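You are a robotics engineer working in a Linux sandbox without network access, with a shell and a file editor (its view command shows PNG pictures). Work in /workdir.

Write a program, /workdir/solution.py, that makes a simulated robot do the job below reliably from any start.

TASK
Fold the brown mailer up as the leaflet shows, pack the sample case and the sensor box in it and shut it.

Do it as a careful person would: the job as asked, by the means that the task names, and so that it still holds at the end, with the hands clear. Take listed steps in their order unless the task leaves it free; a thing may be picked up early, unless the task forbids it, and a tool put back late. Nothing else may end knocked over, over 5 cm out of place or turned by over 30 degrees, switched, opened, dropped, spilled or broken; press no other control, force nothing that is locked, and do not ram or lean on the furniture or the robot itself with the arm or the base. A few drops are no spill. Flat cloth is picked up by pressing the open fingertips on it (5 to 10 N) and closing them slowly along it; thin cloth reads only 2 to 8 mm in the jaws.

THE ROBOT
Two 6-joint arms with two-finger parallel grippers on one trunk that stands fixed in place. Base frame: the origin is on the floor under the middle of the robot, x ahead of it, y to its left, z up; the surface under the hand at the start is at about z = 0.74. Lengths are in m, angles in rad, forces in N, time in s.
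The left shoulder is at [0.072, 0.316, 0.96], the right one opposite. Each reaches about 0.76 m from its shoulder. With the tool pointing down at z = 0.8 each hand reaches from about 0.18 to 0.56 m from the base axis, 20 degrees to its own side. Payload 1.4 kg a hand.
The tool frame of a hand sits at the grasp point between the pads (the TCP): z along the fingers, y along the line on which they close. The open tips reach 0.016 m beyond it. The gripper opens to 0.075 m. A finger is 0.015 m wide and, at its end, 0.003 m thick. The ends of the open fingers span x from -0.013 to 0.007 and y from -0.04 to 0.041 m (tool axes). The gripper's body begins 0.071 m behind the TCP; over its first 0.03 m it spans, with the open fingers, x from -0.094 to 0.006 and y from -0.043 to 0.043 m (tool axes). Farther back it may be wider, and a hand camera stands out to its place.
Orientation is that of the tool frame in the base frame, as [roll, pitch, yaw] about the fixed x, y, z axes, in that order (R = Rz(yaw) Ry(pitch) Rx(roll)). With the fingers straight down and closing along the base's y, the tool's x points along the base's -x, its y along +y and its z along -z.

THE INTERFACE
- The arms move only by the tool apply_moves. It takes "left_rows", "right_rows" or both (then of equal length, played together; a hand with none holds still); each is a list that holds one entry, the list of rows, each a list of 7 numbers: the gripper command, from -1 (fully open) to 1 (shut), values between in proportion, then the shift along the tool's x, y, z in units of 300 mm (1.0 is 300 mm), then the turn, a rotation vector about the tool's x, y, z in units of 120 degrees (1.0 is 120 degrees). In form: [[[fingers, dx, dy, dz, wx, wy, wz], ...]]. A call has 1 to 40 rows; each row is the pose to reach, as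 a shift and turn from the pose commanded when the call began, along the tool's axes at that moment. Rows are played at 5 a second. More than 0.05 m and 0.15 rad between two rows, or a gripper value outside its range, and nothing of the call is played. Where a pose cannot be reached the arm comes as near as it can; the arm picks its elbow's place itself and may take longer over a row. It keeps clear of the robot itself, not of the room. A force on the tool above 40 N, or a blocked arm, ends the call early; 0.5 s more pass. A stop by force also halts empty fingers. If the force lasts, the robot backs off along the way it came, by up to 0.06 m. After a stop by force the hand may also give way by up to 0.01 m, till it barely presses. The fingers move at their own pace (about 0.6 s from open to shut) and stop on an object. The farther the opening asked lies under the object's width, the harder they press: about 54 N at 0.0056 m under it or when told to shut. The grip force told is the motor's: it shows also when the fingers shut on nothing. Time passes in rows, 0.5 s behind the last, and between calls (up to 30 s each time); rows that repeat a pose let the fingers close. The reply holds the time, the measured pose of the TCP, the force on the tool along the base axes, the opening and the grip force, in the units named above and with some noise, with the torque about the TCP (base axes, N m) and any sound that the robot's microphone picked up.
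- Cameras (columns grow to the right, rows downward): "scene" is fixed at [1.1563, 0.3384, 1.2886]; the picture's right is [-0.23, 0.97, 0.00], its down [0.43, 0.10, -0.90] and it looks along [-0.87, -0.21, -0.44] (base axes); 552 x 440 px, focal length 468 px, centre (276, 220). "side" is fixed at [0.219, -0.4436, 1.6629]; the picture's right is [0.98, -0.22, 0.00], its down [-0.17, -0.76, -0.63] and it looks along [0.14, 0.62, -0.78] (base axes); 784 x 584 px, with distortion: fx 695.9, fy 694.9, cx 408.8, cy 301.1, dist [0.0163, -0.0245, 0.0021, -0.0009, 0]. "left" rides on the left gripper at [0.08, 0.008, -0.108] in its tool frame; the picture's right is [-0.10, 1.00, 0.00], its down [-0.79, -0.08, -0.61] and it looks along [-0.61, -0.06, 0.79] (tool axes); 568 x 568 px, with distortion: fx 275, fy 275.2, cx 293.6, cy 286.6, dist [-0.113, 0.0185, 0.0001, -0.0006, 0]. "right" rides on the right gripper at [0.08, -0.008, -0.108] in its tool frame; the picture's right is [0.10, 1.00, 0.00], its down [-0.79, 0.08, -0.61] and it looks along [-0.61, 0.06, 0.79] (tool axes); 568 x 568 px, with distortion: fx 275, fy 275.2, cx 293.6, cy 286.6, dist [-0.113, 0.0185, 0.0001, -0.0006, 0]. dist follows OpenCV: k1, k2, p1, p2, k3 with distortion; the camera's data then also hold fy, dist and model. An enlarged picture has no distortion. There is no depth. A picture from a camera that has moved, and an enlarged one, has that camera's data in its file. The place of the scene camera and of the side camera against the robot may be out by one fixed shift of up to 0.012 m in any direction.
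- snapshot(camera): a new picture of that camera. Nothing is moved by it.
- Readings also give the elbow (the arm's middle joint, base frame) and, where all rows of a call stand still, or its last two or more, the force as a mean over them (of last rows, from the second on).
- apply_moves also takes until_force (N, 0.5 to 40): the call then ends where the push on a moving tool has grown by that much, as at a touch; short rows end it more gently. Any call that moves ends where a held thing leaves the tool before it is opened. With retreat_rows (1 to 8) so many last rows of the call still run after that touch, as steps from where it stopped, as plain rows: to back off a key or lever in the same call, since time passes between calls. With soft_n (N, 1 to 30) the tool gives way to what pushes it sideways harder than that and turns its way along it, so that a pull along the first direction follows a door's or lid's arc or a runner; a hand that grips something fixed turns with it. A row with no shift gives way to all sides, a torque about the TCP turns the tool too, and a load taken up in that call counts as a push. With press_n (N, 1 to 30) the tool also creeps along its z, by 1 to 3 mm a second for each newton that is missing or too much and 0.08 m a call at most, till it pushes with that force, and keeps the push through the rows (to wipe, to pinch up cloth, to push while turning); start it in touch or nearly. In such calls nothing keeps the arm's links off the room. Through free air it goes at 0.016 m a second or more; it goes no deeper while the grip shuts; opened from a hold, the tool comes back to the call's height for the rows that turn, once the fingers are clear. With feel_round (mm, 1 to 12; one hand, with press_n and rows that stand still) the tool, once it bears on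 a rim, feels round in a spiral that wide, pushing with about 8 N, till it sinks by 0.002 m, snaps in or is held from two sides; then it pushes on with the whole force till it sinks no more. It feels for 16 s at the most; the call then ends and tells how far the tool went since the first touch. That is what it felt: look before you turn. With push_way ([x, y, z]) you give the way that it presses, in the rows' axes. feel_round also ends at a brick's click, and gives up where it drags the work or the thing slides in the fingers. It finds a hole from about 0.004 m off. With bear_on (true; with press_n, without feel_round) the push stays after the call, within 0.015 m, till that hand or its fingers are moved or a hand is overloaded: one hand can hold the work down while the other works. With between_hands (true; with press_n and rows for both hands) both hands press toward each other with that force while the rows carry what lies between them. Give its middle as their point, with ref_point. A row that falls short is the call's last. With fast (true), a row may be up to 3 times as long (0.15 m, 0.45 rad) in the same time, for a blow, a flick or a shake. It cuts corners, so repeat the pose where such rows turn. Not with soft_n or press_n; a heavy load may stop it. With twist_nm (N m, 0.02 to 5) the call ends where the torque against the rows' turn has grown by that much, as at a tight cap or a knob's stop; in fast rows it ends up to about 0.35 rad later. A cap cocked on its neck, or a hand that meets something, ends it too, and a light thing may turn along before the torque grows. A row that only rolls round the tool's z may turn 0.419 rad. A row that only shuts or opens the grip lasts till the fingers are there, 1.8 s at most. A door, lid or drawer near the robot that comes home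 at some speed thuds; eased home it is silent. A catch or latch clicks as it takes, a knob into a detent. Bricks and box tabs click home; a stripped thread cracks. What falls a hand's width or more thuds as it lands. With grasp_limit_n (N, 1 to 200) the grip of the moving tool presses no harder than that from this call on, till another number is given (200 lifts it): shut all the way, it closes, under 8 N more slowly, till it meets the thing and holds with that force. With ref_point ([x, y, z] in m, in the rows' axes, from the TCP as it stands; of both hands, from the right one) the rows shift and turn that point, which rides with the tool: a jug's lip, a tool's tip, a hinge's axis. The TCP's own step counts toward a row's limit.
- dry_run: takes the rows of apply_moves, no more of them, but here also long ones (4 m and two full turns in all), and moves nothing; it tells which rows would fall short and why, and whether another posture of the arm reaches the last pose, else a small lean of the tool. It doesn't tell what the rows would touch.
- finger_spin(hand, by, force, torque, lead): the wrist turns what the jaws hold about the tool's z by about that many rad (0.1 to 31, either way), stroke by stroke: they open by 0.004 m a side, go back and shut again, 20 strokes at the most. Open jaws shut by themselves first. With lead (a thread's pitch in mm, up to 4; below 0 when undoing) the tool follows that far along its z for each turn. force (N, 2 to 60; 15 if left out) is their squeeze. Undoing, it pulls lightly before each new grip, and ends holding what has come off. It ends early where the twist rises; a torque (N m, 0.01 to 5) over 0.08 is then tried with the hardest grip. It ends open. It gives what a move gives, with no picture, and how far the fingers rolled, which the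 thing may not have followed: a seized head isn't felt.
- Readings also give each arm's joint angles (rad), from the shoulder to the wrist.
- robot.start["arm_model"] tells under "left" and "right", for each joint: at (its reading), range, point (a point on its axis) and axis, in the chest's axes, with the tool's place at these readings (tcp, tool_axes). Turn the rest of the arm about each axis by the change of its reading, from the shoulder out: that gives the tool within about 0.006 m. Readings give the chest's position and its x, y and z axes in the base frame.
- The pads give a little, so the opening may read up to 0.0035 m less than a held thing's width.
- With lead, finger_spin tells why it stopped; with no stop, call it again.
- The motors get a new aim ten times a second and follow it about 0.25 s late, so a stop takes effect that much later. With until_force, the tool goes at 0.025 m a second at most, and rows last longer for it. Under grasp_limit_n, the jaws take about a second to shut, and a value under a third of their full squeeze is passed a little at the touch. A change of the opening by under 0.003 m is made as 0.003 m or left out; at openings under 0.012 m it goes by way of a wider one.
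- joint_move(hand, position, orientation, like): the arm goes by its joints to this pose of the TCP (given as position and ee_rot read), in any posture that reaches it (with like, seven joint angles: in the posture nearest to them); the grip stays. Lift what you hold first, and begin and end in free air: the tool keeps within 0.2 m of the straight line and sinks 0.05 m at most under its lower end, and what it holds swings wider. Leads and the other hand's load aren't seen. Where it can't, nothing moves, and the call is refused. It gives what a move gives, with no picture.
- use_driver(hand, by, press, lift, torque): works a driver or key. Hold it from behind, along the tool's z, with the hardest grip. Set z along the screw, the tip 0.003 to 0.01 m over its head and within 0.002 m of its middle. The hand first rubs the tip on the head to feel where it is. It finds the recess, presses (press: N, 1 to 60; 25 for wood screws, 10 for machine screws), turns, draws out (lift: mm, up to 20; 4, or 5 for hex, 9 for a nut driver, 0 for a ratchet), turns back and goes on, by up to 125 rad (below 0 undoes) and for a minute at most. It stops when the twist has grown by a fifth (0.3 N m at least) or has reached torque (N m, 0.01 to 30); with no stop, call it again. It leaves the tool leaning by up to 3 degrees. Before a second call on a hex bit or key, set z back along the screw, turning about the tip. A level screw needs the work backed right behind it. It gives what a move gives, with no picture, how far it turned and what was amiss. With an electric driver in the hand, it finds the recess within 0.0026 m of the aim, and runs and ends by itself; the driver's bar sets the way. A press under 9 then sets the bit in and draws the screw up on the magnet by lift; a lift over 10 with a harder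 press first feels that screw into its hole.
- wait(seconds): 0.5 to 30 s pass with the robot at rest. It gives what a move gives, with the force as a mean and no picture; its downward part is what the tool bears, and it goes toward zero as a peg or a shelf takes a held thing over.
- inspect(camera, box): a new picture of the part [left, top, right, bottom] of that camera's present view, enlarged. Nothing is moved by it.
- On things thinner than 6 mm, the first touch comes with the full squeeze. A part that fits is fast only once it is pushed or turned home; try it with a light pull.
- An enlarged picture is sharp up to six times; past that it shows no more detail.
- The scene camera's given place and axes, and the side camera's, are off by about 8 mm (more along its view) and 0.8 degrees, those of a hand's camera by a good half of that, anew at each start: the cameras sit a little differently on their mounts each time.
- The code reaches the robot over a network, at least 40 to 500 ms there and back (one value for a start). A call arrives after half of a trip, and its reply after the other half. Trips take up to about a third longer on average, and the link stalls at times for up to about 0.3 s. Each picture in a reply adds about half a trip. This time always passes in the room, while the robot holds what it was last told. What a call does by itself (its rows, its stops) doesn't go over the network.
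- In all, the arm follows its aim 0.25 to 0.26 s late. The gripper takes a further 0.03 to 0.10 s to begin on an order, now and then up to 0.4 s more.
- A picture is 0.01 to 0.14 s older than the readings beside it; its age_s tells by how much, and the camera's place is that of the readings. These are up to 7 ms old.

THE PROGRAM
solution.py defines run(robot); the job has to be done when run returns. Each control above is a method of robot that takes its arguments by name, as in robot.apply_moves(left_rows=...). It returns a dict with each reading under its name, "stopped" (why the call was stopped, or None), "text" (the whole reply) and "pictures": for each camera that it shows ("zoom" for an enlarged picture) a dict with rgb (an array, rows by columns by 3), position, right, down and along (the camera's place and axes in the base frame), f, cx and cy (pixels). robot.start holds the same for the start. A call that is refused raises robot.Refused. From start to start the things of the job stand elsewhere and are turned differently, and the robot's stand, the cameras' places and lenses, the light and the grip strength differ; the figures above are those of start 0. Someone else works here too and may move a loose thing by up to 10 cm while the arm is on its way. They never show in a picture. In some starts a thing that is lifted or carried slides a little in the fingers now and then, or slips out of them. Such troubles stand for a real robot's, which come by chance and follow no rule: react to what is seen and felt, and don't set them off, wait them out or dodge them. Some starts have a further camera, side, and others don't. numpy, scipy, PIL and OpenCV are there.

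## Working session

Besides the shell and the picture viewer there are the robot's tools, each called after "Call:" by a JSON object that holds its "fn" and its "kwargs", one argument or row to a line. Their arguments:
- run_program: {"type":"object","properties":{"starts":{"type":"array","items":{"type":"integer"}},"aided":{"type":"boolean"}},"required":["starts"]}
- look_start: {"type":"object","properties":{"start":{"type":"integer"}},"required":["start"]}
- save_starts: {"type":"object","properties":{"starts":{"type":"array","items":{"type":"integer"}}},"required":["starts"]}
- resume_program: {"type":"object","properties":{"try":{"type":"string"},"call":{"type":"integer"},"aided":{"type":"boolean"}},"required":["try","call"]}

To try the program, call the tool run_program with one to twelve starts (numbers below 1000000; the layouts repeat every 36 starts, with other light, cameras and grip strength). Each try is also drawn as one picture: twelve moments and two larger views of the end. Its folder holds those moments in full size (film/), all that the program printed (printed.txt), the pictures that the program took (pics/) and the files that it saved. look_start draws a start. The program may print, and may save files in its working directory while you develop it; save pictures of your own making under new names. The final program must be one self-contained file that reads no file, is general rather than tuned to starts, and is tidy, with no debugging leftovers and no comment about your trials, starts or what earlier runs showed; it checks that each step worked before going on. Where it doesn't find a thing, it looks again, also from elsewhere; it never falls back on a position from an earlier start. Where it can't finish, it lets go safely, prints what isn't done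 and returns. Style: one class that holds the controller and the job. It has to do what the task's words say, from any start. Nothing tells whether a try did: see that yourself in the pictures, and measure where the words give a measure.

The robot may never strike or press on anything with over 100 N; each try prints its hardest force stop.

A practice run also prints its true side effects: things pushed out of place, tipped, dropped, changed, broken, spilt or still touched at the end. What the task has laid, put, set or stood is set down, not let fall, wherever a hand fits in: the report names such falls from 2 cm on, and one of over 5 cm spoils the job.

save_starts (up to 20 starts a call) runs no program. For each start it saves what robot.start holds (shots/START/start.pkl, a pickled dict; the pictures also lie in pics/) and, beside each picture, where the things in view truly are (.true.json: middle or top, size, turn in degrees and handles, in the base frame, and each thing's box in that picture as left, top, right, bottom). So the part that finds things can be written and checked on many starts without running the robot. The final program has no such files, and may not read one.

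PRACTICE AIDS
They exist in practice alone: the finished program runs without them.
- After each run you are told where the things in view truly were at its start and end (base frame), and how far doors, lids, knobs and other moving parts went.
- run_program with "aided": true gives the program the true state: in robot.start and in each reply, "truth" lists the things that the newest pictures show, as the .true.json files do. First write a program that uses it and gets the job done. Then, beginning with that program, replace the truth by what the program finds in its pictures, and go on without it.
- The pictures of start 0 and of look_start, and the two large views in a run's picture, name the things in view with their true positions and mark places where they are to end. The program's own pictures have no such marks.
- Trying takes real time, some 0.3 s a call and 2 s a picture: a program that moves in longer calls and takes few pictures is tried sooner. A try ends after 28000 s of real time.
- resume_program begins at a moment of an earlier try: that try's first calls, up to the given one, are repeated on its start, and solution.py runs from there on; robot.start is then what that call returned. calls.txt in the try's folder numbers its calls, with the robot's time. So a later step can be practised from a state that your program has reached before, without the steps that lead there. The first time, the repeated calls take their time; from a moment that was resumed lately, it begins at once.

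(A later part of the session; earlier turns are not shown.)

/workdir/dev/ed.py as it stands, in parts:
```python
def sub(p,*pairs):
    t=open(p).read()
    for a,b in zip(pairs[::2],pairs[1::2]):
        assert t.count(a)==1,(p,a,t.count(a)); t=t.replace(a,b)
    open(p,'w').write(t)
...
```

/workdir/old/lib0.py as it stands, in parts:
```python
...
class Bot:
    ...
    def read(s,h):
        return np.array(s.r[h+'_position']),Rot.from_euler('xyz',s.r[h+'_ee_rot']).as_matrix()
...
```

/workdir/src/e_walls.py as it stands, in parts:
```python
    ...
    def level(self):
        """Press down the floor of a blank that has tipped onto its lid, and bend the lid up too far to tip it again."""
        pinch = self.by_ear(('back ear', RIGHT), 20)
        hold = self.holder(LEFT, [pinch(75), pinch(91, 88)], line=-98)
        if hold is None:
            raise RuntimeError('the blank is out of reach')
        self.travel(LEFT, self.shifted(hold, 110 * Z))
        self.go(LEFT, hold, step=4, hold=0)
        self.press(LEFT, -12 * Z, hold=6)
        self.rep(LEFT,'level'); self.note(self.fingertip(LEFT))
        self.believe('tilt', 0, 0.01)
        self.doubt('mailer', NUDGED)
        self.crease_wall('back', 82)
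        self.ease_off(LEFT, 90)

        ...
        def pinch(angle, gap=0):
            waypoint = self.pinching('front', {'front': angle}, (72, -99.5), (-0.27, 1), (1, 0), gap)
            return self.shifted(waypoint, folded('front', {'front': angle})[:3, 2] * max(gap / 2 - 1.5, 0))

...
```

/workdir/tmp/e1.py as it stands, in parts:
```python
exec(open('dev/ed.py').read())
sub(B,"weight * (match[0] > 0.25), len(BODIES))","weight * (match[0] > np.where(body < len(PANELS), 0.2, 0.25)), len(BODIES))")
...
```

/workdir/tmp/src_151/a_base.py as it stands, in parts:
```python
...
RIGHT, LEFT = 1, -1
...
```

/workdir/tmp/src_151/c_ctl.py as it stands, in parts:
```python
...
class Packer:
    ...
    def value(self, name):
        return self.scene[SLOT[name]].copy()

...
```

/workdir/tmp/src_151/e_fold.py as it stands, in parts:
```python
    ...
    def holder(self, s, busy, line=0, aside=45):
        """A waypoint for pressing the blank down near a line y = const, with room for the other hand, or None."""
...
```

```bash
cd /workdir && cat src/g_shut.py && sed -n 1,140p src/d_job.py
```

```text
    # ------------------------------------------------------------ the lid

    def crease_flap(self):
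        """Pinch the flap and bend it forward."""
        def pinch(angle, gap=0, back=0):
            angles = {**TRAY, 'lid': self.value('lid'), 'flap': angle}
            return self.pinching('flap', angles, (45, 299), (-0.5, -0.87), (1, 0), gap, back)

        for item in ITEMS:
            self.forget(item)
        start = self.value('flap')
        self.retire(LEFT)
        self.face(RIGHT, pinch(start, 56, 50))
        self.take(RIGHT, pinch(start, 56), pinch(start))
        self.go(RIGHT, *[self.shifted(pinch(start + (84 - start) * k), 25 * k * Y) for k in np.arange(1, 9) / 8],
                push=-4 * Z, step=8)
        self.peek(RIGHT,'top')
        bent = self.lag(RIGHT)[2] < 15
        self.state[SCENE][:3] = flat(self.box @ pose(p=15 * Y))
        self.doubt('mailer', NUDGED * 2)
        self.release(RIGHT, pinch(46), 40, 50)
        self.expect({'flap': 44 * bent}, 5)
        self.doubt('lid', 4)
        self.sight(RIGHT, {}, {'flap': 20}, {'flap': 0})
        if self.value('flap') < 30:
            raise RuntimeError('the flap does not stay bent')

    def by_wing(self, s, angle, lid, gap=0, back=0):
        """The waypoint for a hand that pinches a wing from its tip, its camera toward the lid's hinge."""
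        way = np.array([-s, -1]) * polar(37 + max(0, lid - 31))
        angles = {**TRAY, 'lid': lid, ('wing', s): angle}
        return self.pinching(('wing', s), angles, (144 * s, 215.4), way, (0, -1), gap, back)

    def fold_wings(self):
        """Pinch both wings, fold them forward and lower the lid till they are between the side walls."""
        def now(gap=0, back=0):
            return {s: self.by_wing(s, self.value(('wing', s)), self.value('lid'), gap, back) for s in SIDES}

        self.approach(now(50, 45))
        self.doubt('mailer', NUDGED / 2)
        for s in SIDES:
            self.sight(s)
        self.move({s: [waypoint] for s, waypoint in now(50).items()}, step=12, hold=0)
        self.move({s: [waypoint] for s, waypoint in now().items()}, hold=4)
        for s in SIDES:
            self.rep(s,'pinch')
            self.check_pinch(s)
        stops = {s: np.linspace((self.value(('wing', s)), self.value('lid')), (94, 0), 10)[1:] for s in SIDES}
        self.haul({s: [self.by_wing(s, *stop) for stop in stops[s]] for s in SIDES}, self.toward(self.lid_x, 9), step=8)
        self.peek(RIGHT,'folded')
        self.move({s: [self.by_wing(s, 94, lid) for lid in range(7, 36, 7)] for s in SIDES},
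                  dict.fromkeys(SIDES, -2 * Z), step=6)
        self.peek(RIGHT,'lowered')
        self.go(RIGHT, self.by_wing(RIGHT, 91, 35, 14), hold=4, push=NO_PUSH)
        self.go(RIGHT, self.by_wing(RIGHT, 89, 32, 14, 36))
        self.expect({'lid': 31, **dict.fromkeys(WINGS, 90)}, 4)
        self.doubt('flap', 4)

    def on_flap(self, lid, flap, radius, tilt, off=0, x=-10, gap=0):
        """The waypoint with the right hand's nearer fingertip on the outside of the flap."""
        T, R = folded('flap', {**TRAY, 'lid': lid, 'flap': flap}), lean(X, 32, -tilt)
        return self.at(carried(T, (x, 261.3 + radius, -off)), R, gap, TIP + 4 * X - np.sign(R[1, 1]) * gap / 2 * Y)

    def on_lid(self, lid, radius, tilt, x, gap):
        """The waypoint with the right hand's farther fingertip on the outside of the lid."""
        T, R = folded('lid', {**TRAY, 'lid': lid}), lean(X, 32, -tilt)
        return self.at(carried(T, (x, 131.4 + radius, 0)), R, gap, TIP + 4 * X + np.sign(R[1, 1]) * (gap / 2 + 2) * Y)

    def sight_lid(self):
        """Look along the lid from its right end, where the fingers hide too much of the flap to tell its angle."""
        flap = self.value('flap')
        self.sight(RIGHT)
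        self.believe('flap', flap, 2)

    def lower_lid(self):
        """The right hand takes the lid over from the left and bends it down so far that it keeps the wings in."""
        def finger(lid, off=0):
            return self.on_flap(lid, flap + 5, 15, 10, off)

        flap = self.value('flap')
        self.go(RIGHT, self.by(RIGHT, (50, 0, 70), 0))
        self.travel(RIGHT, self.shifted(finger(self.value('lid'), 35), 75 * X))
        self.sight_lid()
        lid = self.value('lid')
        self.go(RIGHT, finger(lid, 25), finger(lid, 10), hold=0)
        self.go(RIGHT, finger(lid + 1), step=4, push=-4 * Z, hold=2)
        self.peek(RIGHT,'on')
        self.go(LEFT, self.by_wing(LEFT, 92, lid, 16), hold=4, push=NO_PUSH)
        self.go(LEFT, self.by_wing(LEFT, 90, lid - 3, 16, 36), hold=0)
        self.go(LEFT, self.by(LEFT, (-70, 0, 15)))
        self.go(RIGHT, *map(finger, np.linspace(lid, 62, 6)[1:]), step=6, push=-2 * Z)
        self.peek(RIGHT,'down')
        self.go(RIGHT, self.by(RIGHT, 50 * Z), self.by(RIGHT, (75, 0, 60)), push=NO_PUSH)
        self.expect({'lid': 38, 'flap': np.clip(flap, 46, 75)}, 4)
        self.doubt('mailer', NUDGED)
        self.sight_lid()

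    def back_up(self):
        """Stand the left hand's fingers on the table against the back wall, so that the box cannot slide away."""
        R = lean(TOWARD_ROBOT, -40)
        self.travel(LEFT, self.at((-180, 0, 120), R, 0))
        self.go(LEFT, self.at((-145, 95, 45), R, 0), self.at((-48, 92, 15), R, 0), step=14, hold=0)
        self.go(LEFT, self.at((-48, 82, 6), R, 0), self.at((-48, 73, 5), R, 0), step=4)
        self.settle(LEFT, (0, 1, 0))
        self.press(LEFT, -14 * Z)
        self.rep(LEFT,'backed')
        self.doubt('mailer', NUDGED)

    def tuck(self):
        """Straddle the flap's crease; one finger bends the flap in behind the front wall, the other lowers the lid."""
        def finger(lid, flap, radius=42, off=0):
            tilt = np.degrees(np.arcsin((radius * polar(flap)[1] + 3) / 54)) + lid - 90
            return self.on_flap(lid, flap, radius, max(8, tilt), off, -58, 52)

        self.back_up()
        self.sight_lid()
        lid, flap = self.value('lid'), self.value('flap')
        radius = np.interp(lid + flap, (88, 105), (42, 34))
        self.travel(RIGHT, finger(lid, flap, radius, 25))
        self.go(RIGHT, finger(lid, flap, radius, 3), step=8)
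        self.rep(RIGHT,'on')
        bend = [finger(lid + share * max(52 - lid, 0), angle)
                for share, angle in ((0.3, 70), (0.45, 95), (0.7, 118), (1, 124)) if angle > min(flap + 5, 90)]
        self.go(RIGHT, *bend[:-2], push=(0, 2.5, -1), step=4, hold=0)
        self.peek(RIGHT,'half')
        self.go(RIGHT, *bend[-2:], push=(0, 3.5, -2), step=4, hold=2)
        self.peek(RIGHT,'full')
        self.settle(RIGHT, (0, 1, 1))
        self.peek(RIGHT,'bent')
        if np.linalg.norm(self.lag(RIGHT)[1:]) > 12:
            raise RuntimeError('the flap does not bend in')
        self.go(RIGHT, finger(60, 124), finger(67, 121), finger(73, 118, 38), push=(0, 2.5, -5), step=4, hold=2)
        self.settle(RIGHT, (0, 1, 1))
        self.peek(RIGHT,'in')
        self.go(RIGHT, self.on_lid(74, 78, 10, -58, 64), self.on_lid(78, 80, 0, -58, OPEN), push=-4 * Z, step=5)
        self.go(RIGHT, self.on_lid(90, 80, 0, -58, OPEN), push=-12 * Z, step=4, hold=3)
        self.peek(RIGHT,'pressed')
        self.lid_down = self.lag(RIGHT)[2] < 1
        self.ease_off(RIGHT)
        self.ease_off(LEFT, 5)
        self.go(LEFT, self.by(LEFT, (-20, 20, 10)), self.by(LEFT, (-90, 30, 60)))
        self.expect({'lid': 90, 'flap': 90}, 3)

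    def press_lid(self):
        """Press home a lid whose flap is in."""
        lid = self.value('lid')
        self.travel(RIGHT, self.shifted(self.on_lid(lid, 105, 0, 0, 0), 30 * Z))
        self.go(RIGHT, *[self.on_lid(angle, 105, 0, 0, 0) for angle in (lid, 90)],
                push=-16 * Z, late=True, step=5, hold=4)
        self.peek(RIGHT,'pressed')
        self.lid_down = self.lag(RIGHT)[2] < 2
        self.ease_off(RIGHT)
        self.expect({'lid': 90, 'flap': 90}, 3)

    def shut(self):
        """Fold the wings and the flap, tuck them in, and see that the lid stays down."""
        if self.value('lid') < 65 or self.value('flap') < 80:
            self.place_tray(self.tray_x + 15 if min(map(self.value, WINGS)) < 75 else self.lid_x - 5)
            if self.value('flap') < 30:
                self.crease_flap()
            if min(map(self.value, WINGS)) < 75:
                self.fold_wings()
                self.lower_lid()
            self.tuck()
        else:
            self.press_lid()
        for s in SIDES:
            self.retire(s)
        self.doubt('mailer', NUDGED)
        for s in SIDES:
            self.sight(s, {}, {'lid': 80, 'flap': 92}, {'lid': 70, 'flap': 35}, {'lid': 50, 'flap': 55})
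        if not self.lid_down or self.value('lid') < 86 or self.value('flap') < 80:
            raise RuntimeError('the lid is not shut')

    # ------------------------------------------------------------ the job

    def work(self):
        steps = [('find the things', self.survey, 1), ('clear the things out of the way', self.clear_away, 4),
                 ('crease the blank', self.crease_blank, 6), ('fold the mailer up', self.fold_tray, 6),
                 ('pack the things', self.pack, 5), ('shut the lid', self.shut, 4)]
        try:
            while steps:
                self.attempt(*steps[0])
                del steps[0]
            print('The mailer is folded, packed and shut.')
        except (RuntimeError, self.robot.Refused) as mishap:
            print(f'Stopped: {mishap}. Still to do:', ', '.join(what for what, *_ in steps) + '.')
            with contextlib.suppress(RuntimeError, self.robot.Refused):
                self.let_go()
    # ------------------------------------------------------------ finding things

    def attempt(self, what, act, tries=4):
        """Do a step, and after a mishap let go, find the mailer again and repeat it."""
        for tried in range(tries):
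            try:
                if tried:
                    self.let_go()
                    self.find_mailer()
                return act()
            except RuntimeError as mishap:
                self.mishap(mishap)
                if tried == tries - 1:
                    raise
                print(f'Trying again to {what}: {mishap}.')

    def let_go(self):
        """Set down what is carried, open the fingers a little, draw both hands back and take them out of the way."""
        if self.load:
            self.lift(95)
            self.park()
        for s in SIDES:
            if self.headroom(s, *self.by(s)) < 60:
                self.grip(s, max(self.gap[s], min(self.read_gap(s) + 14, OPEN)), push=NO_PUSH, grasp_limit_n=200)
                self.go(s, self.by(s, (0, 0, 15), back=50))
        for s in sorted(SIDES, key=lambda t: self.route(t, *self.rest(t, self.gap[t]))[1]):
            self.retire(s)

    def overview(self, sides=SIDES, aside=0):
        """Pictures of the whole table."""
        pictures = []
        for s in sides:
            for eye, target, roll in (((330, -400, 380), (470, -500, 0), -40), ((270, -300, 380), (380, -350, 0), 40),
                                      ((330, -200, 380), (470, 100, 0), 40), ((330, -200, 380), (470, -50, 0), -40)):
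                eye, target = np.multiply(eye, (1, s, 1)), np.multiply(target, (1, s, 1))
                self.travel(s, self.viewpoint(s, eye - aside * (X / 2 + Z), target, s * roll))
                pictures.append(self.shoot(s))
            self.retire(s)
        return pictures

    def search(self, thing, pictures, middle, spread):
        table = cv2.morphologyEx(self.table, cv2.MORPH_CLOSE, np.ones((19, 19), 'u1')) if thing in ITEMS else None
        return hunt(self.views(pictures), marks(thing, self.scene), middle, spread, table)

    def sight(self, s, *guesses, picture=None):
        """Look, and insist that the mailer is seen."""
        seen = self.look(s, *guesses, picture=picture)
        if seen['mailer'] < 0.47:
            raise RuntimeError('the mailer is not where it was')
        return seen

    def find_mailer(self):
        """Look the table over, and find where the mailer has got to and how it is folded."""
        for aside, spread in ((0, (160, 160, 60)), (60, (250, 450, 180))):
            pictures, state, cov = self.overview(aside=aside), self.state.copy(), self.cov.copy()
            place, _ = self.search('mailer', pictures, self.value('mailer'), spread)
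            self.refold(pictures, [self.value('mailer'), place])
            pictures = self.clearest(pictures, self.box)[:3]
            if np.mean([self.look(picture['hand'], picture=picture)['mailer'] for picture in pictures]) > 0.55:
                return
            self.state, self.cov = state, cov
        raise RuntimeError('cannot find the mailer')

    def clearest(self, pictures, box):
        """Pictures in the order of how much they show of the blank at a pose."""
        outline = carried(box, OUTLINE)
        return sorted(pictures, key=lambda picture: -shade(self.views([picture]), 'card', outline)[1].sum())

    def survey(self):
        """Find the flat blank, the items, and the free part of the table."""
        self.let_go()
        pictures = [picture for s in SIDES for picture in self.find_blank(s)]
        self.table = table_map(self.views(pictures), self.box)
        x, y, _ = TABLE_CELLS.transpose(2, 0, 1)
        self.depth = min(x[(self.table < 8) & (abs(y) < 150) & (x > 600)], default=900) + 4
        self.note('depth',self.depth)
        for item in ITEMS:
            self.find_item(item, pictures)

    def find_blank(self, s):
        """Find the flat blank with a hand whose flaws are not known yet, and learn them roughly."""
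        for aside in (0, 40, 80):
            pictures, state, cov = self.overview([s], aside), self.state.copy(), self.cov.copy()
            place, _ = self.search('blank', pictures, (420, 50, 0), (260, 400, 180))
            self.believe('mailer', place, (30, 30, 5))
            shares = [self.look(s, picture=picture)['mailer'] for picture in self.clearest(pictures, self.box)]
            if min(shares[:2]) > 0.6:
                self.attempt('measure the hands against the blank', lambda: self.calibrate(s))
                return pictures
            self.state, self.cov = state, cov
        raise RuntimeError('cannot find the mailer')

    def calibrate(self, s):
        """Look at the flat blank in varied postures, to learn where the hand and its camera truly are."""
        rng, middle, offers = np.random.default_rng(), carried(self.box, (0, 60, 0)), []
        for _ in range(3000):
            R = lean(np.r_[polar(rng.uniform(0, 360)), 0], rng.uniform(-35, 5), -s * rng.uniform(-10, 40))
            sight = R @ unit(TIP - self.mount[s][:3, 3] + 15 * X)
            T = pose(R, middle - sight * rng.uniform(230, 330) - R @ self.mount[s][:3, 3])
            if self.spare({s: [(T, OPEN)]}) > 24 and self.headroom(s, T, OPEN) > 30:
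                offers.append((T, inverse(s, T)))
            if len(offers) == 50:
                break
        visited, pictures = [self.joints(s)], []
        while len(pictures) < min(8, len(offers)):
            T, q = max(offers, key=lambda offer: np.linalg.norm(offer[1] - visited, axis=1).min())
            self.travel(s, (T, OPEN))
            visited.append(q)
            pictures.append(self.shoot(s))
            self.sight(s, picture=pictures[-1])
            if len(pictures) >= 3 and self.find_fingertips(s, pictures):
                self.note('calibrated',len(pictures))
                return self.retire(s)
        raise RuntimeError('the fingertips did not show')

    def find_item(self, item, pictures=()):
        for aside in (None, 0, 40, 80)[not pictures:]:
            pictures = pictures if aside is None else self.overview(aside=aside)
            place, score = self.search(item, pictures, (480, 50, 0), (350, 680, 180))
            self.note(item,place,score)
            if score > 0.55:
                return self.believe(item, (*place, 0), (6, 6, 6, 0.01))
        raise RuntimeError('cannot find the ' + item)

    # ------------------------------------------------------------ handling the items

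    def grasps(self, item):
        """Ways to take an item across its width, as hand and tool pose in the item's frame, the upright first."""
        ways = grid(SIDES, SIDES, (0, 12, -12, 24, -24, 36, -36), (0, 6, -6), (0, 15, -15, 30, -30))
        for s, flip, along, across, offset in sorted(ways, key=lambda w: abs(w[2:]) @ (1, 3, 0.7)):
            R = lean(flip * X, along, across)
            low = (ITEMS[item][1] / 2 + 10) * abs(R[2, 1]) + 6 * abs(R[2, 0])
            yield int(s), pose(R, np.array([offset, 0, max(5, 2 + low)]) - R @ TIP)

    def grasp(self, item, upright=False):
        """The best grasp within reach for an item where it lies, or None."""
        place = planar(*self.value(item))
        for s, hold in self.grasps(item):
            if upright and hold[2, 2] > -0.999:
                return None
```

```bash
cd /workdir && cat src/c_ctl.py
```

```text
# ---------------------------------------------------------------- the robot at work

FLAWS = {RIGHT: slice(0, 34), LEFT: slice(34, 68)}
SCENE = slice(68, 68 + SCENE_SIZE)
TOWARD_ROBOT = -Y
NO_PUSH = np.zeros(3)
MOST_TORQUE, MOST_GIVE = 11.0, 138.0
NUDGED, SHOVED = np.array([4, 4, 1.5]), np.array([20, 20, 5])


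class Packer:
    """Drives the two arms, tracks the mailer through the hand cameras and does the job."""

    def __init__(self, robot):
        self.robot, self.reply = robot, robot.start
        self.state = np.r_[FLAW_MEAN, FLAW_MEAN, np.zeros(SCENE_SIZE)]
        self.cov = np.diag(np.r_[FLAW_SPREAD, FLAW_SPREAD, np.full(SCENE_SIZE, 0.01)] ** 2)
        self.sent = {s: self.read_pose(s) for s in SIDES}
        self.mount = {s: np.linalg.inv(self.sent[s]) @ mounted(self.reply['pictures'][NAME[s]]) for s in SIDES}
        self.motors = {s: self.read_joints(s) for s in SIDES}
        self.gap = {s: self.read_gap(s) for s in SIDES}
        self.heading = {s: np.zeros(6) for s in SIDES}
        self.push = {s: NO_PUSH for s in SIDES}
        self.trim = {s: np.zeros(3) for s in SIDES}
        self.adrift, self.locked, self.grey, self.heard, self.lid_down = set(), set(), {}, '', False
        self.load, self.caution = None, 4
        for item in ITEMS:
            self.forget(item)
        for s in SIDES:
            # Whatever its flaws, an arm reads true to a few mm in the middle of its range.
            q = inverse(s, pose(lean(-X), (420, -275 * s, 150)))
            self.learn(s, lambda flaws: actual(s, flaws, q, np.zeros(6), NO_PUSH)[:3, 3],
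                       (419, -274 * s, 150), (2, 2, 1.5))

    # ------------------------------------------------------------ readings and what is believed

    def read_pose(self, s):
        roll, pitch, yaw = self.reply[NAME[s] + '_ee_rot']
        return pose(spin(yaw * Z) @ spin(pitch * Y) @ spin(roll * X),
                    1000 * np.array(self.reply[NAME[s] + '_position']) - TABLE * Z)

    def read_joints(self, s):
        return np.delete(self.reply[NAME[s] + '_joint angles'], 2)

    def read_gap(self, s):
        return np.clip(1000 * self.reply[NAME[s] + '_finger_gap'], 0, OPEN)

    def stance(self, s):
        """An arm's joint readings, the way that they last went, and the hand's push."""
        q = self.read_joints(s)
        return q, np.tanh((inverse(s, self.sent[s]) - q) / 0.004), self.push[s]

    def tool(self, s):
        """Where the tool is."""
        return actual(s, self.state[FLAWS[s]], *self.stance(s))

    def aim(self, s):
        """Where the tool is meant to be."""
        return pose(p=-self.trim[s]) @ actual(s, self.state[FLAWS[s]], self.motors[s], self.heading[s], self.push[s])

    def joints(self, s):
        """The joint angles that the arm is truly meant to have."""
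        return inverse(s, self.aim(s))

    def fingertip(self, s):
        """Where the point between the fingertips is, in the mailer's frame."""
        return carried(np.linalg.inv(self.box) @ self.tool(s), TIP)

    def lag(self, s):
        """How far the fingertips are from where they are meant to be, in the mailer's axes."""
        return self.fingertip(s) - carried(np.linalg.inv(self.box) @ self.aim(s), TIP)

    def camera(self, picture, flaws=None):
        """Where the camera was when it took a picture."""
        s = picture['hand']
        flaws = self.state[FLAWS[s]] if flaws is None else flaws
        return actual(s, flaws, *picture['stance']) @ stepped(self.mount[s], flaws[28:])

    @property
    def scene(self):
        return self.state[SCENE]

    @property
    def box(self):
        return planar(*self.scene[:3])

    def value(self, name):
        return self.scene[SLOT[name]].copy()

    def believe(self, name, value, spread):
        """Start afresh on a hinge angle or a thing's place."""
        index = np.atleast_1d(np.arange(len(self.state))[SCENE][SLOT[name]])
        self.cov[index] = self.cov[:, index] = 0
        self.state[index], self.cov[index, index] = value, np.square(spread)

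    def doubt(self, name, spread):
        index = np.arange(len(self.state))[SCENE][SLOT[name]]
        self.cov[index, index] += np.square(spread)

    def expect(self, angles, spread=7):
        for name, angle in angles.items():
            self.believe(name, angle, spread)

    def forget(self, item):
        self.believe(item, (-2000, 0, 0, -2000), 0.01)

    # ------------------------------------------------------------ moving

    def readings(self, s, T, heading=np.zeros(6), push=NO_PUSH):
        """The joint readings at which the tool truly has pose T."""
        asked = T
        for _ in range(2):
            q = inverse(s, asked)
            asked = forward(s, q)[0] @ np.linalg.inv(actual(s, self.state[FLAWS[s]], q, heading, push)) @ T
        return inverse(s, asked)

    def bearable(self, s, T, push):
        """As much of a push as the motors may give at a tool pose, and the pose that they must aim at for it."""
        q = inverse(s, T)
        _, points, axes = forward(s, q)
        torque = torques(points, axes, T[:3, 3], push)
        give = np.linalg.norm(np.cross(axes, T[:3, 3] - points).T @ (torque / STIFFNESS))
        share = 1 / max(1, abs(torque).max() / MOST_TORQUE, give / MOST_GIVE)
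        return share * push, forward(s, q + share * torque / STIFFNESS)[0]

    def spare(self, ways):
        """Least room that the hands have at their waypoints: to the joints' limits, the robot and each other.

        It is reckoned both for the arms as they truly stand and as the robot, which guards itself, reads them.
        """
        least = np.inf
        for posture, caution in ((inverse, 0), (self.readings, self.caution)):
            arms = {s: [] for s in SIDES}
            for s, way in ways.items():
                for T, gap in way:
                    q = posture(s, T)
                    arms[s].append(balls(s, q, gap))
                    least = min(least, 300 * leeway(q), from_body(s, arms[s][-1]) - caution)
                    if least < 0:
                        return least
            least = min([least, *itertools.starmap(from_arm, itertools.product(*arms.values()))])
        return least

    def room(self, s, T, gap):
        """Least room between an arm at a tool pose and the rest of the robot, as it stands and as it reads."""
        rooms = []
        for q, other in ((inverse(s, T), self.joints(-s)), (self.readings(s, T), self.motors[-s])):
            arm = balls(s, q, gap)
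            rooms += from_body(s, arm), from_arm(arm, balls(-s, other, self.gap[-s]))
        return min(rooms)

    def reachable(self, s, T, gap, slack=12):
        return self.spare({s: [(T, gap)]}) > slack and self.room(s, T, gap) > 14

    def choose(self, variants, ways, enough=24):
        """The first variant whose waypoints have room enough, else the roomiest, else None."""
        best, most = None, 6
        for variant in variants:
            spare = self.spare(ways(variant))
            if spare > most:
                best, most = variant, spare
            if most > enough:
                break
        self.note('choose',most) if most<15 and best is not None and self.tell else 0
        return best

    def clearance(self, s, way, panels):
        """Least room between an arm at some waypoints and some panels."""
        poses, index = placed(self.scene), [BODIES.index(name) for name in panels]
        return min(from_things(balls(s, inverse(s, T), gap), poses)[index].min() for T, gap in way)

    def headroom(self, s, T, gap):
        """Least room between an arm at a tool pose and anything known."""
        arm = balls(s, inverse(s, T), gap)
        return min(self.room(s, T, gap), (arm[:, 2] - arm[:, 3]).min(), from_things(arm, placed(self.scene)).min())

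    def move(self, ways, push=None, step=20, turn=5, hold=1, late=False, again=True, **options):
        """Lead the hands through their waypoints (tool pose, gap), `step` mm and `turn` degrees a row at most.

        The joints are soft, so each row is sent ahead of its pose by the joints' friction and by
        what makes the hand push with the force (N, in the mailer's axes) given for it. The push builds
        up at once, or else late on the way. A stop makes both hands go slack; if it came when they were
        there already, and not from a knock, they push again, more gently.
        """
        count, here = max(map(len, ways.values())), {s: self.aim(s) for s in ways}
        paths = {s: [] for s in ways}
        for k in range(count):
            goals = {s: way[min(k, len(way) - 1)] for s, way in ways.items()}
            legs = {s: between(here[s], goals[s][0]) for s in ways}
            n = int(max(max(np.linalg.norm(d[:3]) / step, np.degrees(np.linalg.norm(d[3:])) / turn)
                        for d in legs.values())) + 1
            for s, (T, gap) in goals.items():
                paths[s] += [(stepped(here[s], legs[s] * j / n), gap) for j in range(1, n + 1)]
                here[s] = T
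        rows = {s: [] for s in ways}
        for s, path in paths.items():
            before = self.push[s]
            after = self.box[:3, :3] @ push[s] if push and push.get(s) is not None else before
            after, _ = self.bearable(s, path[-1][0], after)
            for k, (T, gap) in enumerate(path + path[-1:] * hold):
                share = ((k + 1) / len(path)) ** 3 if late else (k + 1) / min(3, len(path) + hold)
                self.push[s] = before + (after - before) * min(1, share)
                T = forward(s, limited(inverse(s, pose(p=self.trim[s]) @ T)))[0]
                q = limited(self.readings(s, T, self.heading[s], self.push[s]))
                self.heading[s] = np.clip(self.heading[s] + (q - self.motors[s]) / 0.004, -1, 1)
                self.motors[s] = q
                nominal, points, axes = forward(s, q)
                q = q + self.heading[s] * FRICTION + torques(points, axes, nominal[:3, 3], self.push[s]) / STIFFNESS
                rows[s].append((forward(s, limited(q, 0.008))[0], gap))
        try:
            self.play(rows, options)
        except RuntimeError as mishap:
            ends = {s: ways.get(s, [self.by(s)])[-1:] for s in SIDES}
            gentler = {s: 0.85 * self.push[s] @ self.box[:3, :3] for s in SIDES}
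            harmless = 'blocked' in str(mishap) or any(np.linalg.norm(self.push[s]) > 20 for s in ways)
            there = all(np.linalg.norm(self.lag(s)) < 18 for s in SIDES) and not self.adrift
            self.note('STOPPED',harmless,there,*[self.lag(s) for s in SIDES])
            self.motors, self.push = {s: self.read_joints(s) for s in SIDES}, dict.fromkeys(SIDES, NO_PUSH)
            if not (again and harmless and there):
                raise
            self.move(ends, gentler, hold=4, again=False)

    def slack(self, s):
        """Whether a hand that was sent far beyond what it presses on has stopped pressing."""
        return (np.linalg.norm(self.push[s]) > 17 and np.linalg.norm(self.reply[NAME[s] + '_force']) < 10
                and np.linalg.norm(between(self.sent[s], self.read_pose(s))[:3]) > 60)

    def play(self, rows, options):
        """Send poses as rows, split as the robot asks.

        A call ends where the fingers come off something, or where the hand that only holds the work down is
        overloaded. That makes both hands go slack; they then go on, the overloaded one more gently.
        """
        rows, still = {s: list(way) for s, way in rows.items()}, set(SIDES) - set(rows)
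        while rows[min(rows)]:
            here, batch, done = dict(self.sent), {s: [] for s in rows}, []
            for k in range(len(rows[min(rows)])):
                legs = {s: between(here[s], way[k][0]) for s, way in rows.items()}
                n = int(max(max(np.linalg.norm(d[:3]) / 48, np.linalg.norm(d[3:]) / 0.145) for d in legs.values())) + 1
                if len(done) + n > 40:
                    break
                done += [k] * (n - 1) + [k + 1]
                for s, way in rows.items():
                    for j in range(1, n + 1):
                        d = between(self.sent[s], stepped(here[s], legs[s] * j / n))
                        batch[s].append(np.r_[1 - 2 * way[k][1] / OPEN, d[:3] / 300, d[3:] / np.radians(120)].tolist())
                    here[s] = way[k][0]
            self.reply = self.robot.apply_moves(**{NAME[s] + '_rows': [batch[s]] for s in rows}, **options)
            text, stopped = self.reply['text'], self.reply['stopped']
            self.heard += ''.join(re.findall('heard:.*', text))
            self.caution = min(self.caution + 4 * ('would meet the robot' in text), 16)
            row = re.search(r'stopped in row (\d+)', text)
            played = max(1, done[min(int(row[1]), len(done)) - 1]) if stopped and row else done[-1]
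            for s, way in rows.items():
                self.sent[s], self.gap[s] = here[s], way[played - 1][1]
                del way[:min(played, len(way) - 1) if stopped else played]
                if f'{NAME[s]} hand out of reach' in text:
                    self.adrift.add(s)
            options = {}
            if not stopped and any(map(self.slack, SIDES)):
                stopped, self.adrift = 'it gave way', set(SIDES)
            if stopped:
                wanted, self.sent = self.sent, {s: self.read_pose(s) for s in SIDES}
                overloaded = [s for s in still if f'({NAME[s]} hand)' in stopped and np.linalg.norm(self.push[s]) > 16]
                if not overloaded and 'left the tool' not in text:
                    raise RuntimeError('a hand met something: ' + stopped)
                for s in overloaded:
                    self.note('EASED',NAME[s])
                    self.push[s], rows[s] = 0.8 * self.push[s], []
                    wanted[s] = stepped(self.sent[s], 0.8 * between(self.sent[s], wanted[s]))
                rows = {s: rows.get(s) or [(wanted[s], self.gap[s])] * len(rows[-s]) for s in SIDES}

    def go(self, s, *way, push=None, **options):
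        self.move({s: way}, {s: push}, **options)

    def at(self, point, R, gap, tip=TIP):
        """The waypoint that has the tool's point `tip` at a point of the mailer's frame, with the tool's axes R."""
        return self.box @ pose(R, np.asarray(point, float) - R @ tip), gap

    def pinching(self, panel, angles, point, way, camera, gap=0, back=0):
        """The waypoint with the fingertips either side of a point of a panel, the fingers along `way` in its plane."""
        T = folded(panel, angles)
        R = T[:3, :3] @ frame((*way, 0), (*camera, 0))
        return self.at(carried(T, (*point, CARD / 2)) - back * R[:, 2], R, gap)

    def shifted(self, waypoint, shift, back=0):
        """A waypoint shifted in the mailer's axes, and drawn back along the fingers."""
        return pose(p=self.box[:3, :3] @ shift) @ waypoint[0] @ pose(p=-back * Z), waypoint[1]

    def by(self, s, shift=(0, 0, 0), gap=None, back=0):
        return self.shifted((self.aim(s), self.gap[s] if gap is None else gap), shift, back)

    def settle(self, s, axes=(1, 1, 1), most=8):
        """Make up for what friction has left of the way to the present waypoint."""
        for _ in range(3):
            lag, waypoint = self.lag(s) * axes, self.by(s)
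            if np.linalg.norm(lag) > 1.3:
                self.trim[s] = np.clip(self.trim[s] - self.box[:3, :3] @ lag, -most, most)
                self.go(s, waypoint, hold=2)

    def press(self, s, push, hold=3):
        self.go(s, self.by(s), push=push, hold=hold)

    def grip(self, s, gap, hold=3, push=None, **options):
        self.go(s, self.by(s, gap=gap), push=push, hold=hold, **options)

    def route(self, s, goal, gap):
        """Waypoints along the roomiest short way to a pose, and the room that it lacks."""
        def room(T, early):
            return min(self.headroom(s, T, width) for width in {gap, self.gap[s] if early else gap})

        def lack(T, early):
            return min(18, *[least + np.linalg.norm(T[:3, 3] - p) / 6 for p, least in ends]) - room(T, early)

        def moved(T, up, off=0):
            T = pose(p=up * Z + off * unit(T[:3, 3] - carried(self.box, (0, 100, 40)))) @ T
            return T if leeway(limited(inverse(s, T))) > 0 else rest

        start, rest, tried = self.aim(s), self.rest(s)[0], []
        ends = [(T[:3, 3], room(T, T is start) - 2) for T in (start, goal)]
        detours = [[moved(start, *shift), moved(goal, *shift)] for shift in ((60, 0), (10, 45), (130, 0))]
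        for vias in ([], [moved(start, 50)], [moved(goal, 50)], *detours,
                     [rest], [moved(start, 70), rest, moved(goal, 70)]):
            stops = [limited(inverse(s, T), 0.03) for T in (start, *vias, goal)]
            path = [(forward(s, q)[0], gap) for a, b in zip(stops[:-1], stops[1:])
                    for q in np.linspace(a, b, int(abs((b - a) * [15, 15, 15, 11, 11, 9]).max()) + 2)[1:]]
            tried.append((path, max(0, *[lack(T, k < 4) for k, (T, _) in enumerate(path)])))
            if not tried[-1][1]:
                break
        self.note('VIA',NAME[s],[round(t[1]) for t in tried]) if len(tried)>5 else 0
        return min(tried, key=lambda entry: entry[1])

    def travel(self, s, waypoint, *then, step=45, **options):
        """Go through free air to a waypoint, and straight on through any further ones."""
        self.trim[s] = np.zeros(3)
        self.go(s, *self.route(s, *waypoint)[0][:-1], waypoint, *then, push=NO_PUSH, step=step, turn=8, **options)
        if s in self.adrift or np.linalg.norm(self.lag(s)) > 18:
            self.aim_anew(s)

    def aim_anew(self, s):
        """After a pose that it could not reach, tell the robot outright where the hand belongs."""
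        R, p = self.sent[s][:3, :3], self.sent[s][:3, 3]
        angles = np.arctan2(R[2, 1], R[2, 2]), -np.arcsin(R[2, 0]), np.arctan2(R[1, 0], R[0, 0])
        try:
            self.reply = self.robot.joint_move(hand=NAME[s], position=((p + TABLE * Z) / 1000).tolist(),
                                               orientation=list(map(float, angles)))
            self.adrift.discard(s)
        except self.robot.Refused:
            self.sent[s] = self.read_pose(s)

    def approach(self, goals):
        """Take both hands through free air to their waypoints, one after the other."""
        def room(s):
            return self.room(s, *goals[s])

        first = max(SIDES, key=room)
        if room(first) < 20:
            self.retire(-first)
        for s in (first, -first):
            self.travel(s, goals[s])

    def viewpoint(self, s, eye, target, roll=0, gap=OPEN):
        """The waypoint at which the hand's camera is at `eye` and has `target` in the free part of its picture."""
        sight = np.subtract(target, eye)
        R = frame(sight, about(Z, roll) @ ((SHOULDER[s] - eye) * [1, 1, 0])) @ about(Y, 12)
        return pose(R, eye - R @ self.mount[s][:3, 3]), gap

    def rest(self, s, gap=OPEN):
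        return self.viewpoint(s, np.array([290, -330 * s, 330]), (390, -190 * s, 0), gap=gap)

    def retire(self, s):
        self.travel(s, self.rest(s, self.gap[s]))

    # ------------------------------------------------------------ looking

    def shoot(self, s):
        """A picture from a hand's camera, with the arms masked out."""
        picture = dict(self.robot.snapshot(camera=NAME[s])['pictures'][NAME[s]], hand=s, stance=self.stance(s))
        if s not in self.grey:
            light = picture['rgb'][::3, ::3].reshape(-1, 3) + 40.0
            self.grey[s] = np.median(np.log(light[:, :2] / light[:, 1:]), 0).astype('f4')
        arms = [balls(t, inverse(t, self.tool(t)), self.read_gap(t)) for t in SIDES]
        develop(picture, self.camera(picture), np.vstack([*arms, BEAM_BALLS]), self.grey[s])
        colours(picture, self.camera(picture))
        return picture

    def views(self, pictures):
        return [(picture, self.camera(picture)) for picture in pictures]

    def sensitivity(self, s, measure):
        """How a measure, given as a function of one arm's flaws, changes with the whole state."""
        flaws, slope = self.state[FLAWS[s]], np.zeros((len(measure(self.state[FLAWS[s]])), len(self.state)))
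        slope[:, FLAWS[s]] = np.transpose([(measure(flaws + d) - measure(flaws - d)) / (2 * d.sum())
                                           for d in np.diag(FLAW_SPREAD / 10)])
        return slope

    def learn(self, s, measure, seen, noise):
        """Take up a measure of one arm's flaws, unless it is too far from what was expected."""
        slope, surprise = self.sensitivity(s, measure), seen - measure(self.state[FLAWS[s]])
        spread = slope @ self.cov @ slope.T + np.diag(np.square(noise))
        if surprise @ np.linalg.solve(spread, surprise) > 25:
            return False
        gain = self.cov @ np.linalg.solve(spread, slope).T
        self.state += gain @ surprise
        self.cov -= gain @ spread @ gain.T
        return True

    def uncertainty(self, picture):
        """How a picture's camera and the scene depend on the state, and their covariance."""
        camera = self.camera(picture)
        slope = self.sensitivity(picture['hand'], lambda flaws: between(camera, self.camera(picture, flaws)))
        slope = np.vstack([slope, np.eye(len(self.state))[SCENE]])
        wobble = np.r_[[0.8] * 3, [0.004] * 3, np.zeros(SCENE_SIZE)] * (1 + np.linalg.norm(picture['stance'][2]) / 8)
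        return slope, slope @ self.cov @ slope.T + np.diag(wobble ** 2)

    def guessed(self, angles, scene=None):
        scene = (self.scene if scene is None else scene).copy()
        scene[[SLOT[name] for name in angles]] = list(angles.values())
        return scene

    @property
    def loose_folds(self):
        return [guesses for guesses in FOLDS if not self.locked & set(guesses[0])]

    def outlined(self, views, place):
        """Starting from a place, move and fold the mailer till its silhouette fits; gives the fit and the scene."""
        def merit(scene):
            return likeness(views, scene) - abs(scene - self.scene)[3:].sum() / 10

        scene = np.r_[place, self.scene[3:]]
        for size in (8, 6, 4, 2):
            for guesses in self.loose_folds:
                scene = max(scene, *[self.guessed(guess, scene) for guess in guesses], key=merit)
            for step in np.eye(SCENE_SIZE)[:3] * [[size], [size], [size / 2]]:
                scene = max((scene + k * step for k in range(-3, 4)), key=merit)
        return merit(scene), scene

    def refold(self, pictures, places):
        """Find the mailer near one of some places by its silhouette, then each loose fold by its edges as well."""
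        def fitted(guess):
            scene = self.guessed(guess)
            scores, changes, *_ = zip(*[fit(picture, camera, scene, doubt) for picture, camera, doubt in best])
            index = [0, 1, 2, *[SLOT[name] for name in guess]]
            scene[index] += np.mean(changes, 0)[6:][index]
            return sum(scores) + likeness(views, scene), scene

        views = self.views(pictures)
        self.state[SCENE] = max((self.outlined(views, place) for place in places), key=by_score)[1]
        self.expect({name: self.value(name) for name in HINGES if name not in self.locked}, 6)
        self.believe('mailer', self.value('mailer'), SHOVED / 2)
        self.believe('tilt', self.value('tilt'), 2)
        best = [(picture, self.camera(picture), self.uncertainty(picture)[1])
                for picture in self.clearest(pictures, self.box)[:3]]
        for guesses in self.loose_folds:
            least = likeness(views, self.scene) - 15
            rivals = [guess for guess in guesses if likeness(views, self.guessed(guess)) > least]
            kept, scene = fitted({name: self.value(name) for name in guesses[0]})
            self.state[SCENE] = max([(kept + 3, scene), *map(fitted, rivals)], key=by_score)[1]
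        if self.value('tilt') < 8:
            self.believe('tilt', 0, 0.01)

    def look(self, s, *guesses, picture=None):
        """Fit the scene to a new picture, starting from each guess at some angles, and take up what it tells.

        Gives for each body the share of its edges found, or None where too little of it was in view.
        """
        def fitted(guess, moved):
            scene, wider = self.guessed(guess), doubt.copy()
            wider[6:9, 6:9] += moved * np.diag(np.square(SHOVED))
            score, *result = fit(picture, camera, scene, wider)
            return score - moved * (4 + 0.1 * abs(score)), guess, moved, scene, wider, *result

        def with_silhouette(result):
            score, _, _, scene, _, change, *_ = result
            return score + likeness([(picture, stepped(camera, change[:6]))], scene + change[6:]) / 4

        picture = picture or self.shoot(s)
        loose = [name for name in HINGES if (25 if name[0] in ('ridge', 'inner') else 10) < self.value(name) < 82]
        for name in loose:
            self.doubt(name, 4)
        camera, (slope, doubt) = self.camera(picture), self.uncertainty(picture)
        best = max((max(fitted(guess, False), fitted(guess, True), key=by_score) for guess in guesses or [{}]),
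                   key=with_silhouette)
        for name in loose:
            part = np.array([name in lineage(body) for body in BODIES])
            if best[-2][part].sum() > 8 and best[-2][part] @ best[-1][part] < 0.45 * best[-2][part].sum():
                score, guess, moved, scene, *_ = best
                others = [fitted({**guess, name: scene[SLOT[name]] + turn}, moved) for turn in (-28, -14, 14, 28)]
                best = max([best, *[other for other in others if other[0] > score + 4
                                    and other[-2][part] @ other[-1][part] > 0.6 * max(other[-2][part].sum(), 8)]],
                           key=by_score)
        _, _, moved, scene, doubt, change, left, shown, quality = best
        found = shown @ quality / max(shown.sum(), 1)
        if found > 0.44:
            self.doubt('mailer', moved * SHOVED)
            gain = self.cov @ np.linalg.solve(doubt, slope).T
            self.state[SCENE] = scene
            self.state += gain @ change
            self.cov -= gain @ (doubt - left) @ gain.T
            self.cov = (self.cov + self.cov.T) / 2
        seen = {name: share if amount > 6 and found > 0.44 else None
                for name, amount, share in zip(BODIES, shown, quality)}
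        seen['mailer'] = shown[:len(PANELS)] @ quality[:len(PANELS)] / max(shown[:len(PANELS)].sum(), 25)
        return seen

    def find_fingertips(self, s, pictures):
        """Learn how the camera sits on the hand, if each open fingertip shows at the same spot in two pictures."""
        def expected(flaws):
            return pixels(pictures[0], stepped(self.mount[s], flaws[28:]), tips).ravel()

        tips, found = np.array([[6, finger * (self.read_gap(s) / 2 + 1.2), 15.7] for finger in SIDES]), []
        for uv in expected(self.state[FLAWS[s]]).reshape(2, 2):
            sights = [seen for picture in pictures if (seen := apex(picture, uv)) is not None]
            found += [(a + b) / 2 for a, b in itertools.combinations(sights, 2) if np.linalg.norm(a - b) < 1.2][:1]
        return len(found) == 2 and self.learn(s, expected, np.ravel(found), [0.5] * 4)
```

```bash
cd /workdir && cat dev/ed.py && python3 - <<'Q'
exec(open('dev/ed.py').read())
sub(W,"hold = self.holder(LEFT, [pinch(75), pinch(91, 88)], line=-98)","hold = self.holder(LEFT, [pinch(75), pinch(91, 88)], line=-98 if self.value('front') < 35 else 0)")
Q
grep -n "line=-98" src/e_walls.py; sh dev/mk.sh "" "work()"; ls runs/151_start254; sed -n 225,240p runs/151_start254/calls.txt; cat runs/151_start254/printed.txt
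```

```text
def sub(p,*pairs):
    t=open(p).read()
    for a,b in zip(pairs[::2],pairs[1::2]):
        assert t.count(a)==1,(p,a,t.count(a)); t=t.replace(a,b)
    open(p,'w').write(t)
def cut(p,a,b,new):
    t=open(p).read(); i=t.index(a); j=t.index(b,i) if b else len(t); open(p,'w').write(t[:i]+new+t[j:])
A,B,C,D,E,W,F,G=('/workdir/src/'+n+'.py' for n in('a_base','b_see','c_ctl','d_job','e_fold','e_walls','f_pack','g_shut'))
59:        hold = self.holder(LEFT, [pinch(75), pinch(91, 88)], line=-98 if self.value('front') < 35 else 0)
calls.txt
film
film.png
pics
printed.txt
solution.py
225 499.7 s apply_moves
226 501.1 s apply_moves
227 502.8 s apply_moves
228 509.1 s apply_moves
229 509.3 s snapshot
230 511.4 s apply_moves
231 513.0 s apply_moves
232 518.8 s apply_moves
233 521.4 s apply_moves
234 523.1 s apply_moves
235 526.8 s apply_moves
236 528.5 s apply_moves
237 528.7 s snapshot
238 530.7 s apply_moves
239 530.9 s snapshot
240 532.9 s apply_moves
Trying again to fold the mailer up: a hand met something: stopped in row 2 (right hand): the force on the tool passed its limit at 40 N (the readings are from after the stop); the commanded pose is now the measured one.
Trying again to fold the mailer up: the mailer is not where it was.
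Trying again to fold the mailer up: the blank is out of reach.
Stopped: the blank is out of reach. Still to do: fold the mailer up, pack the things, shut the lid.
```

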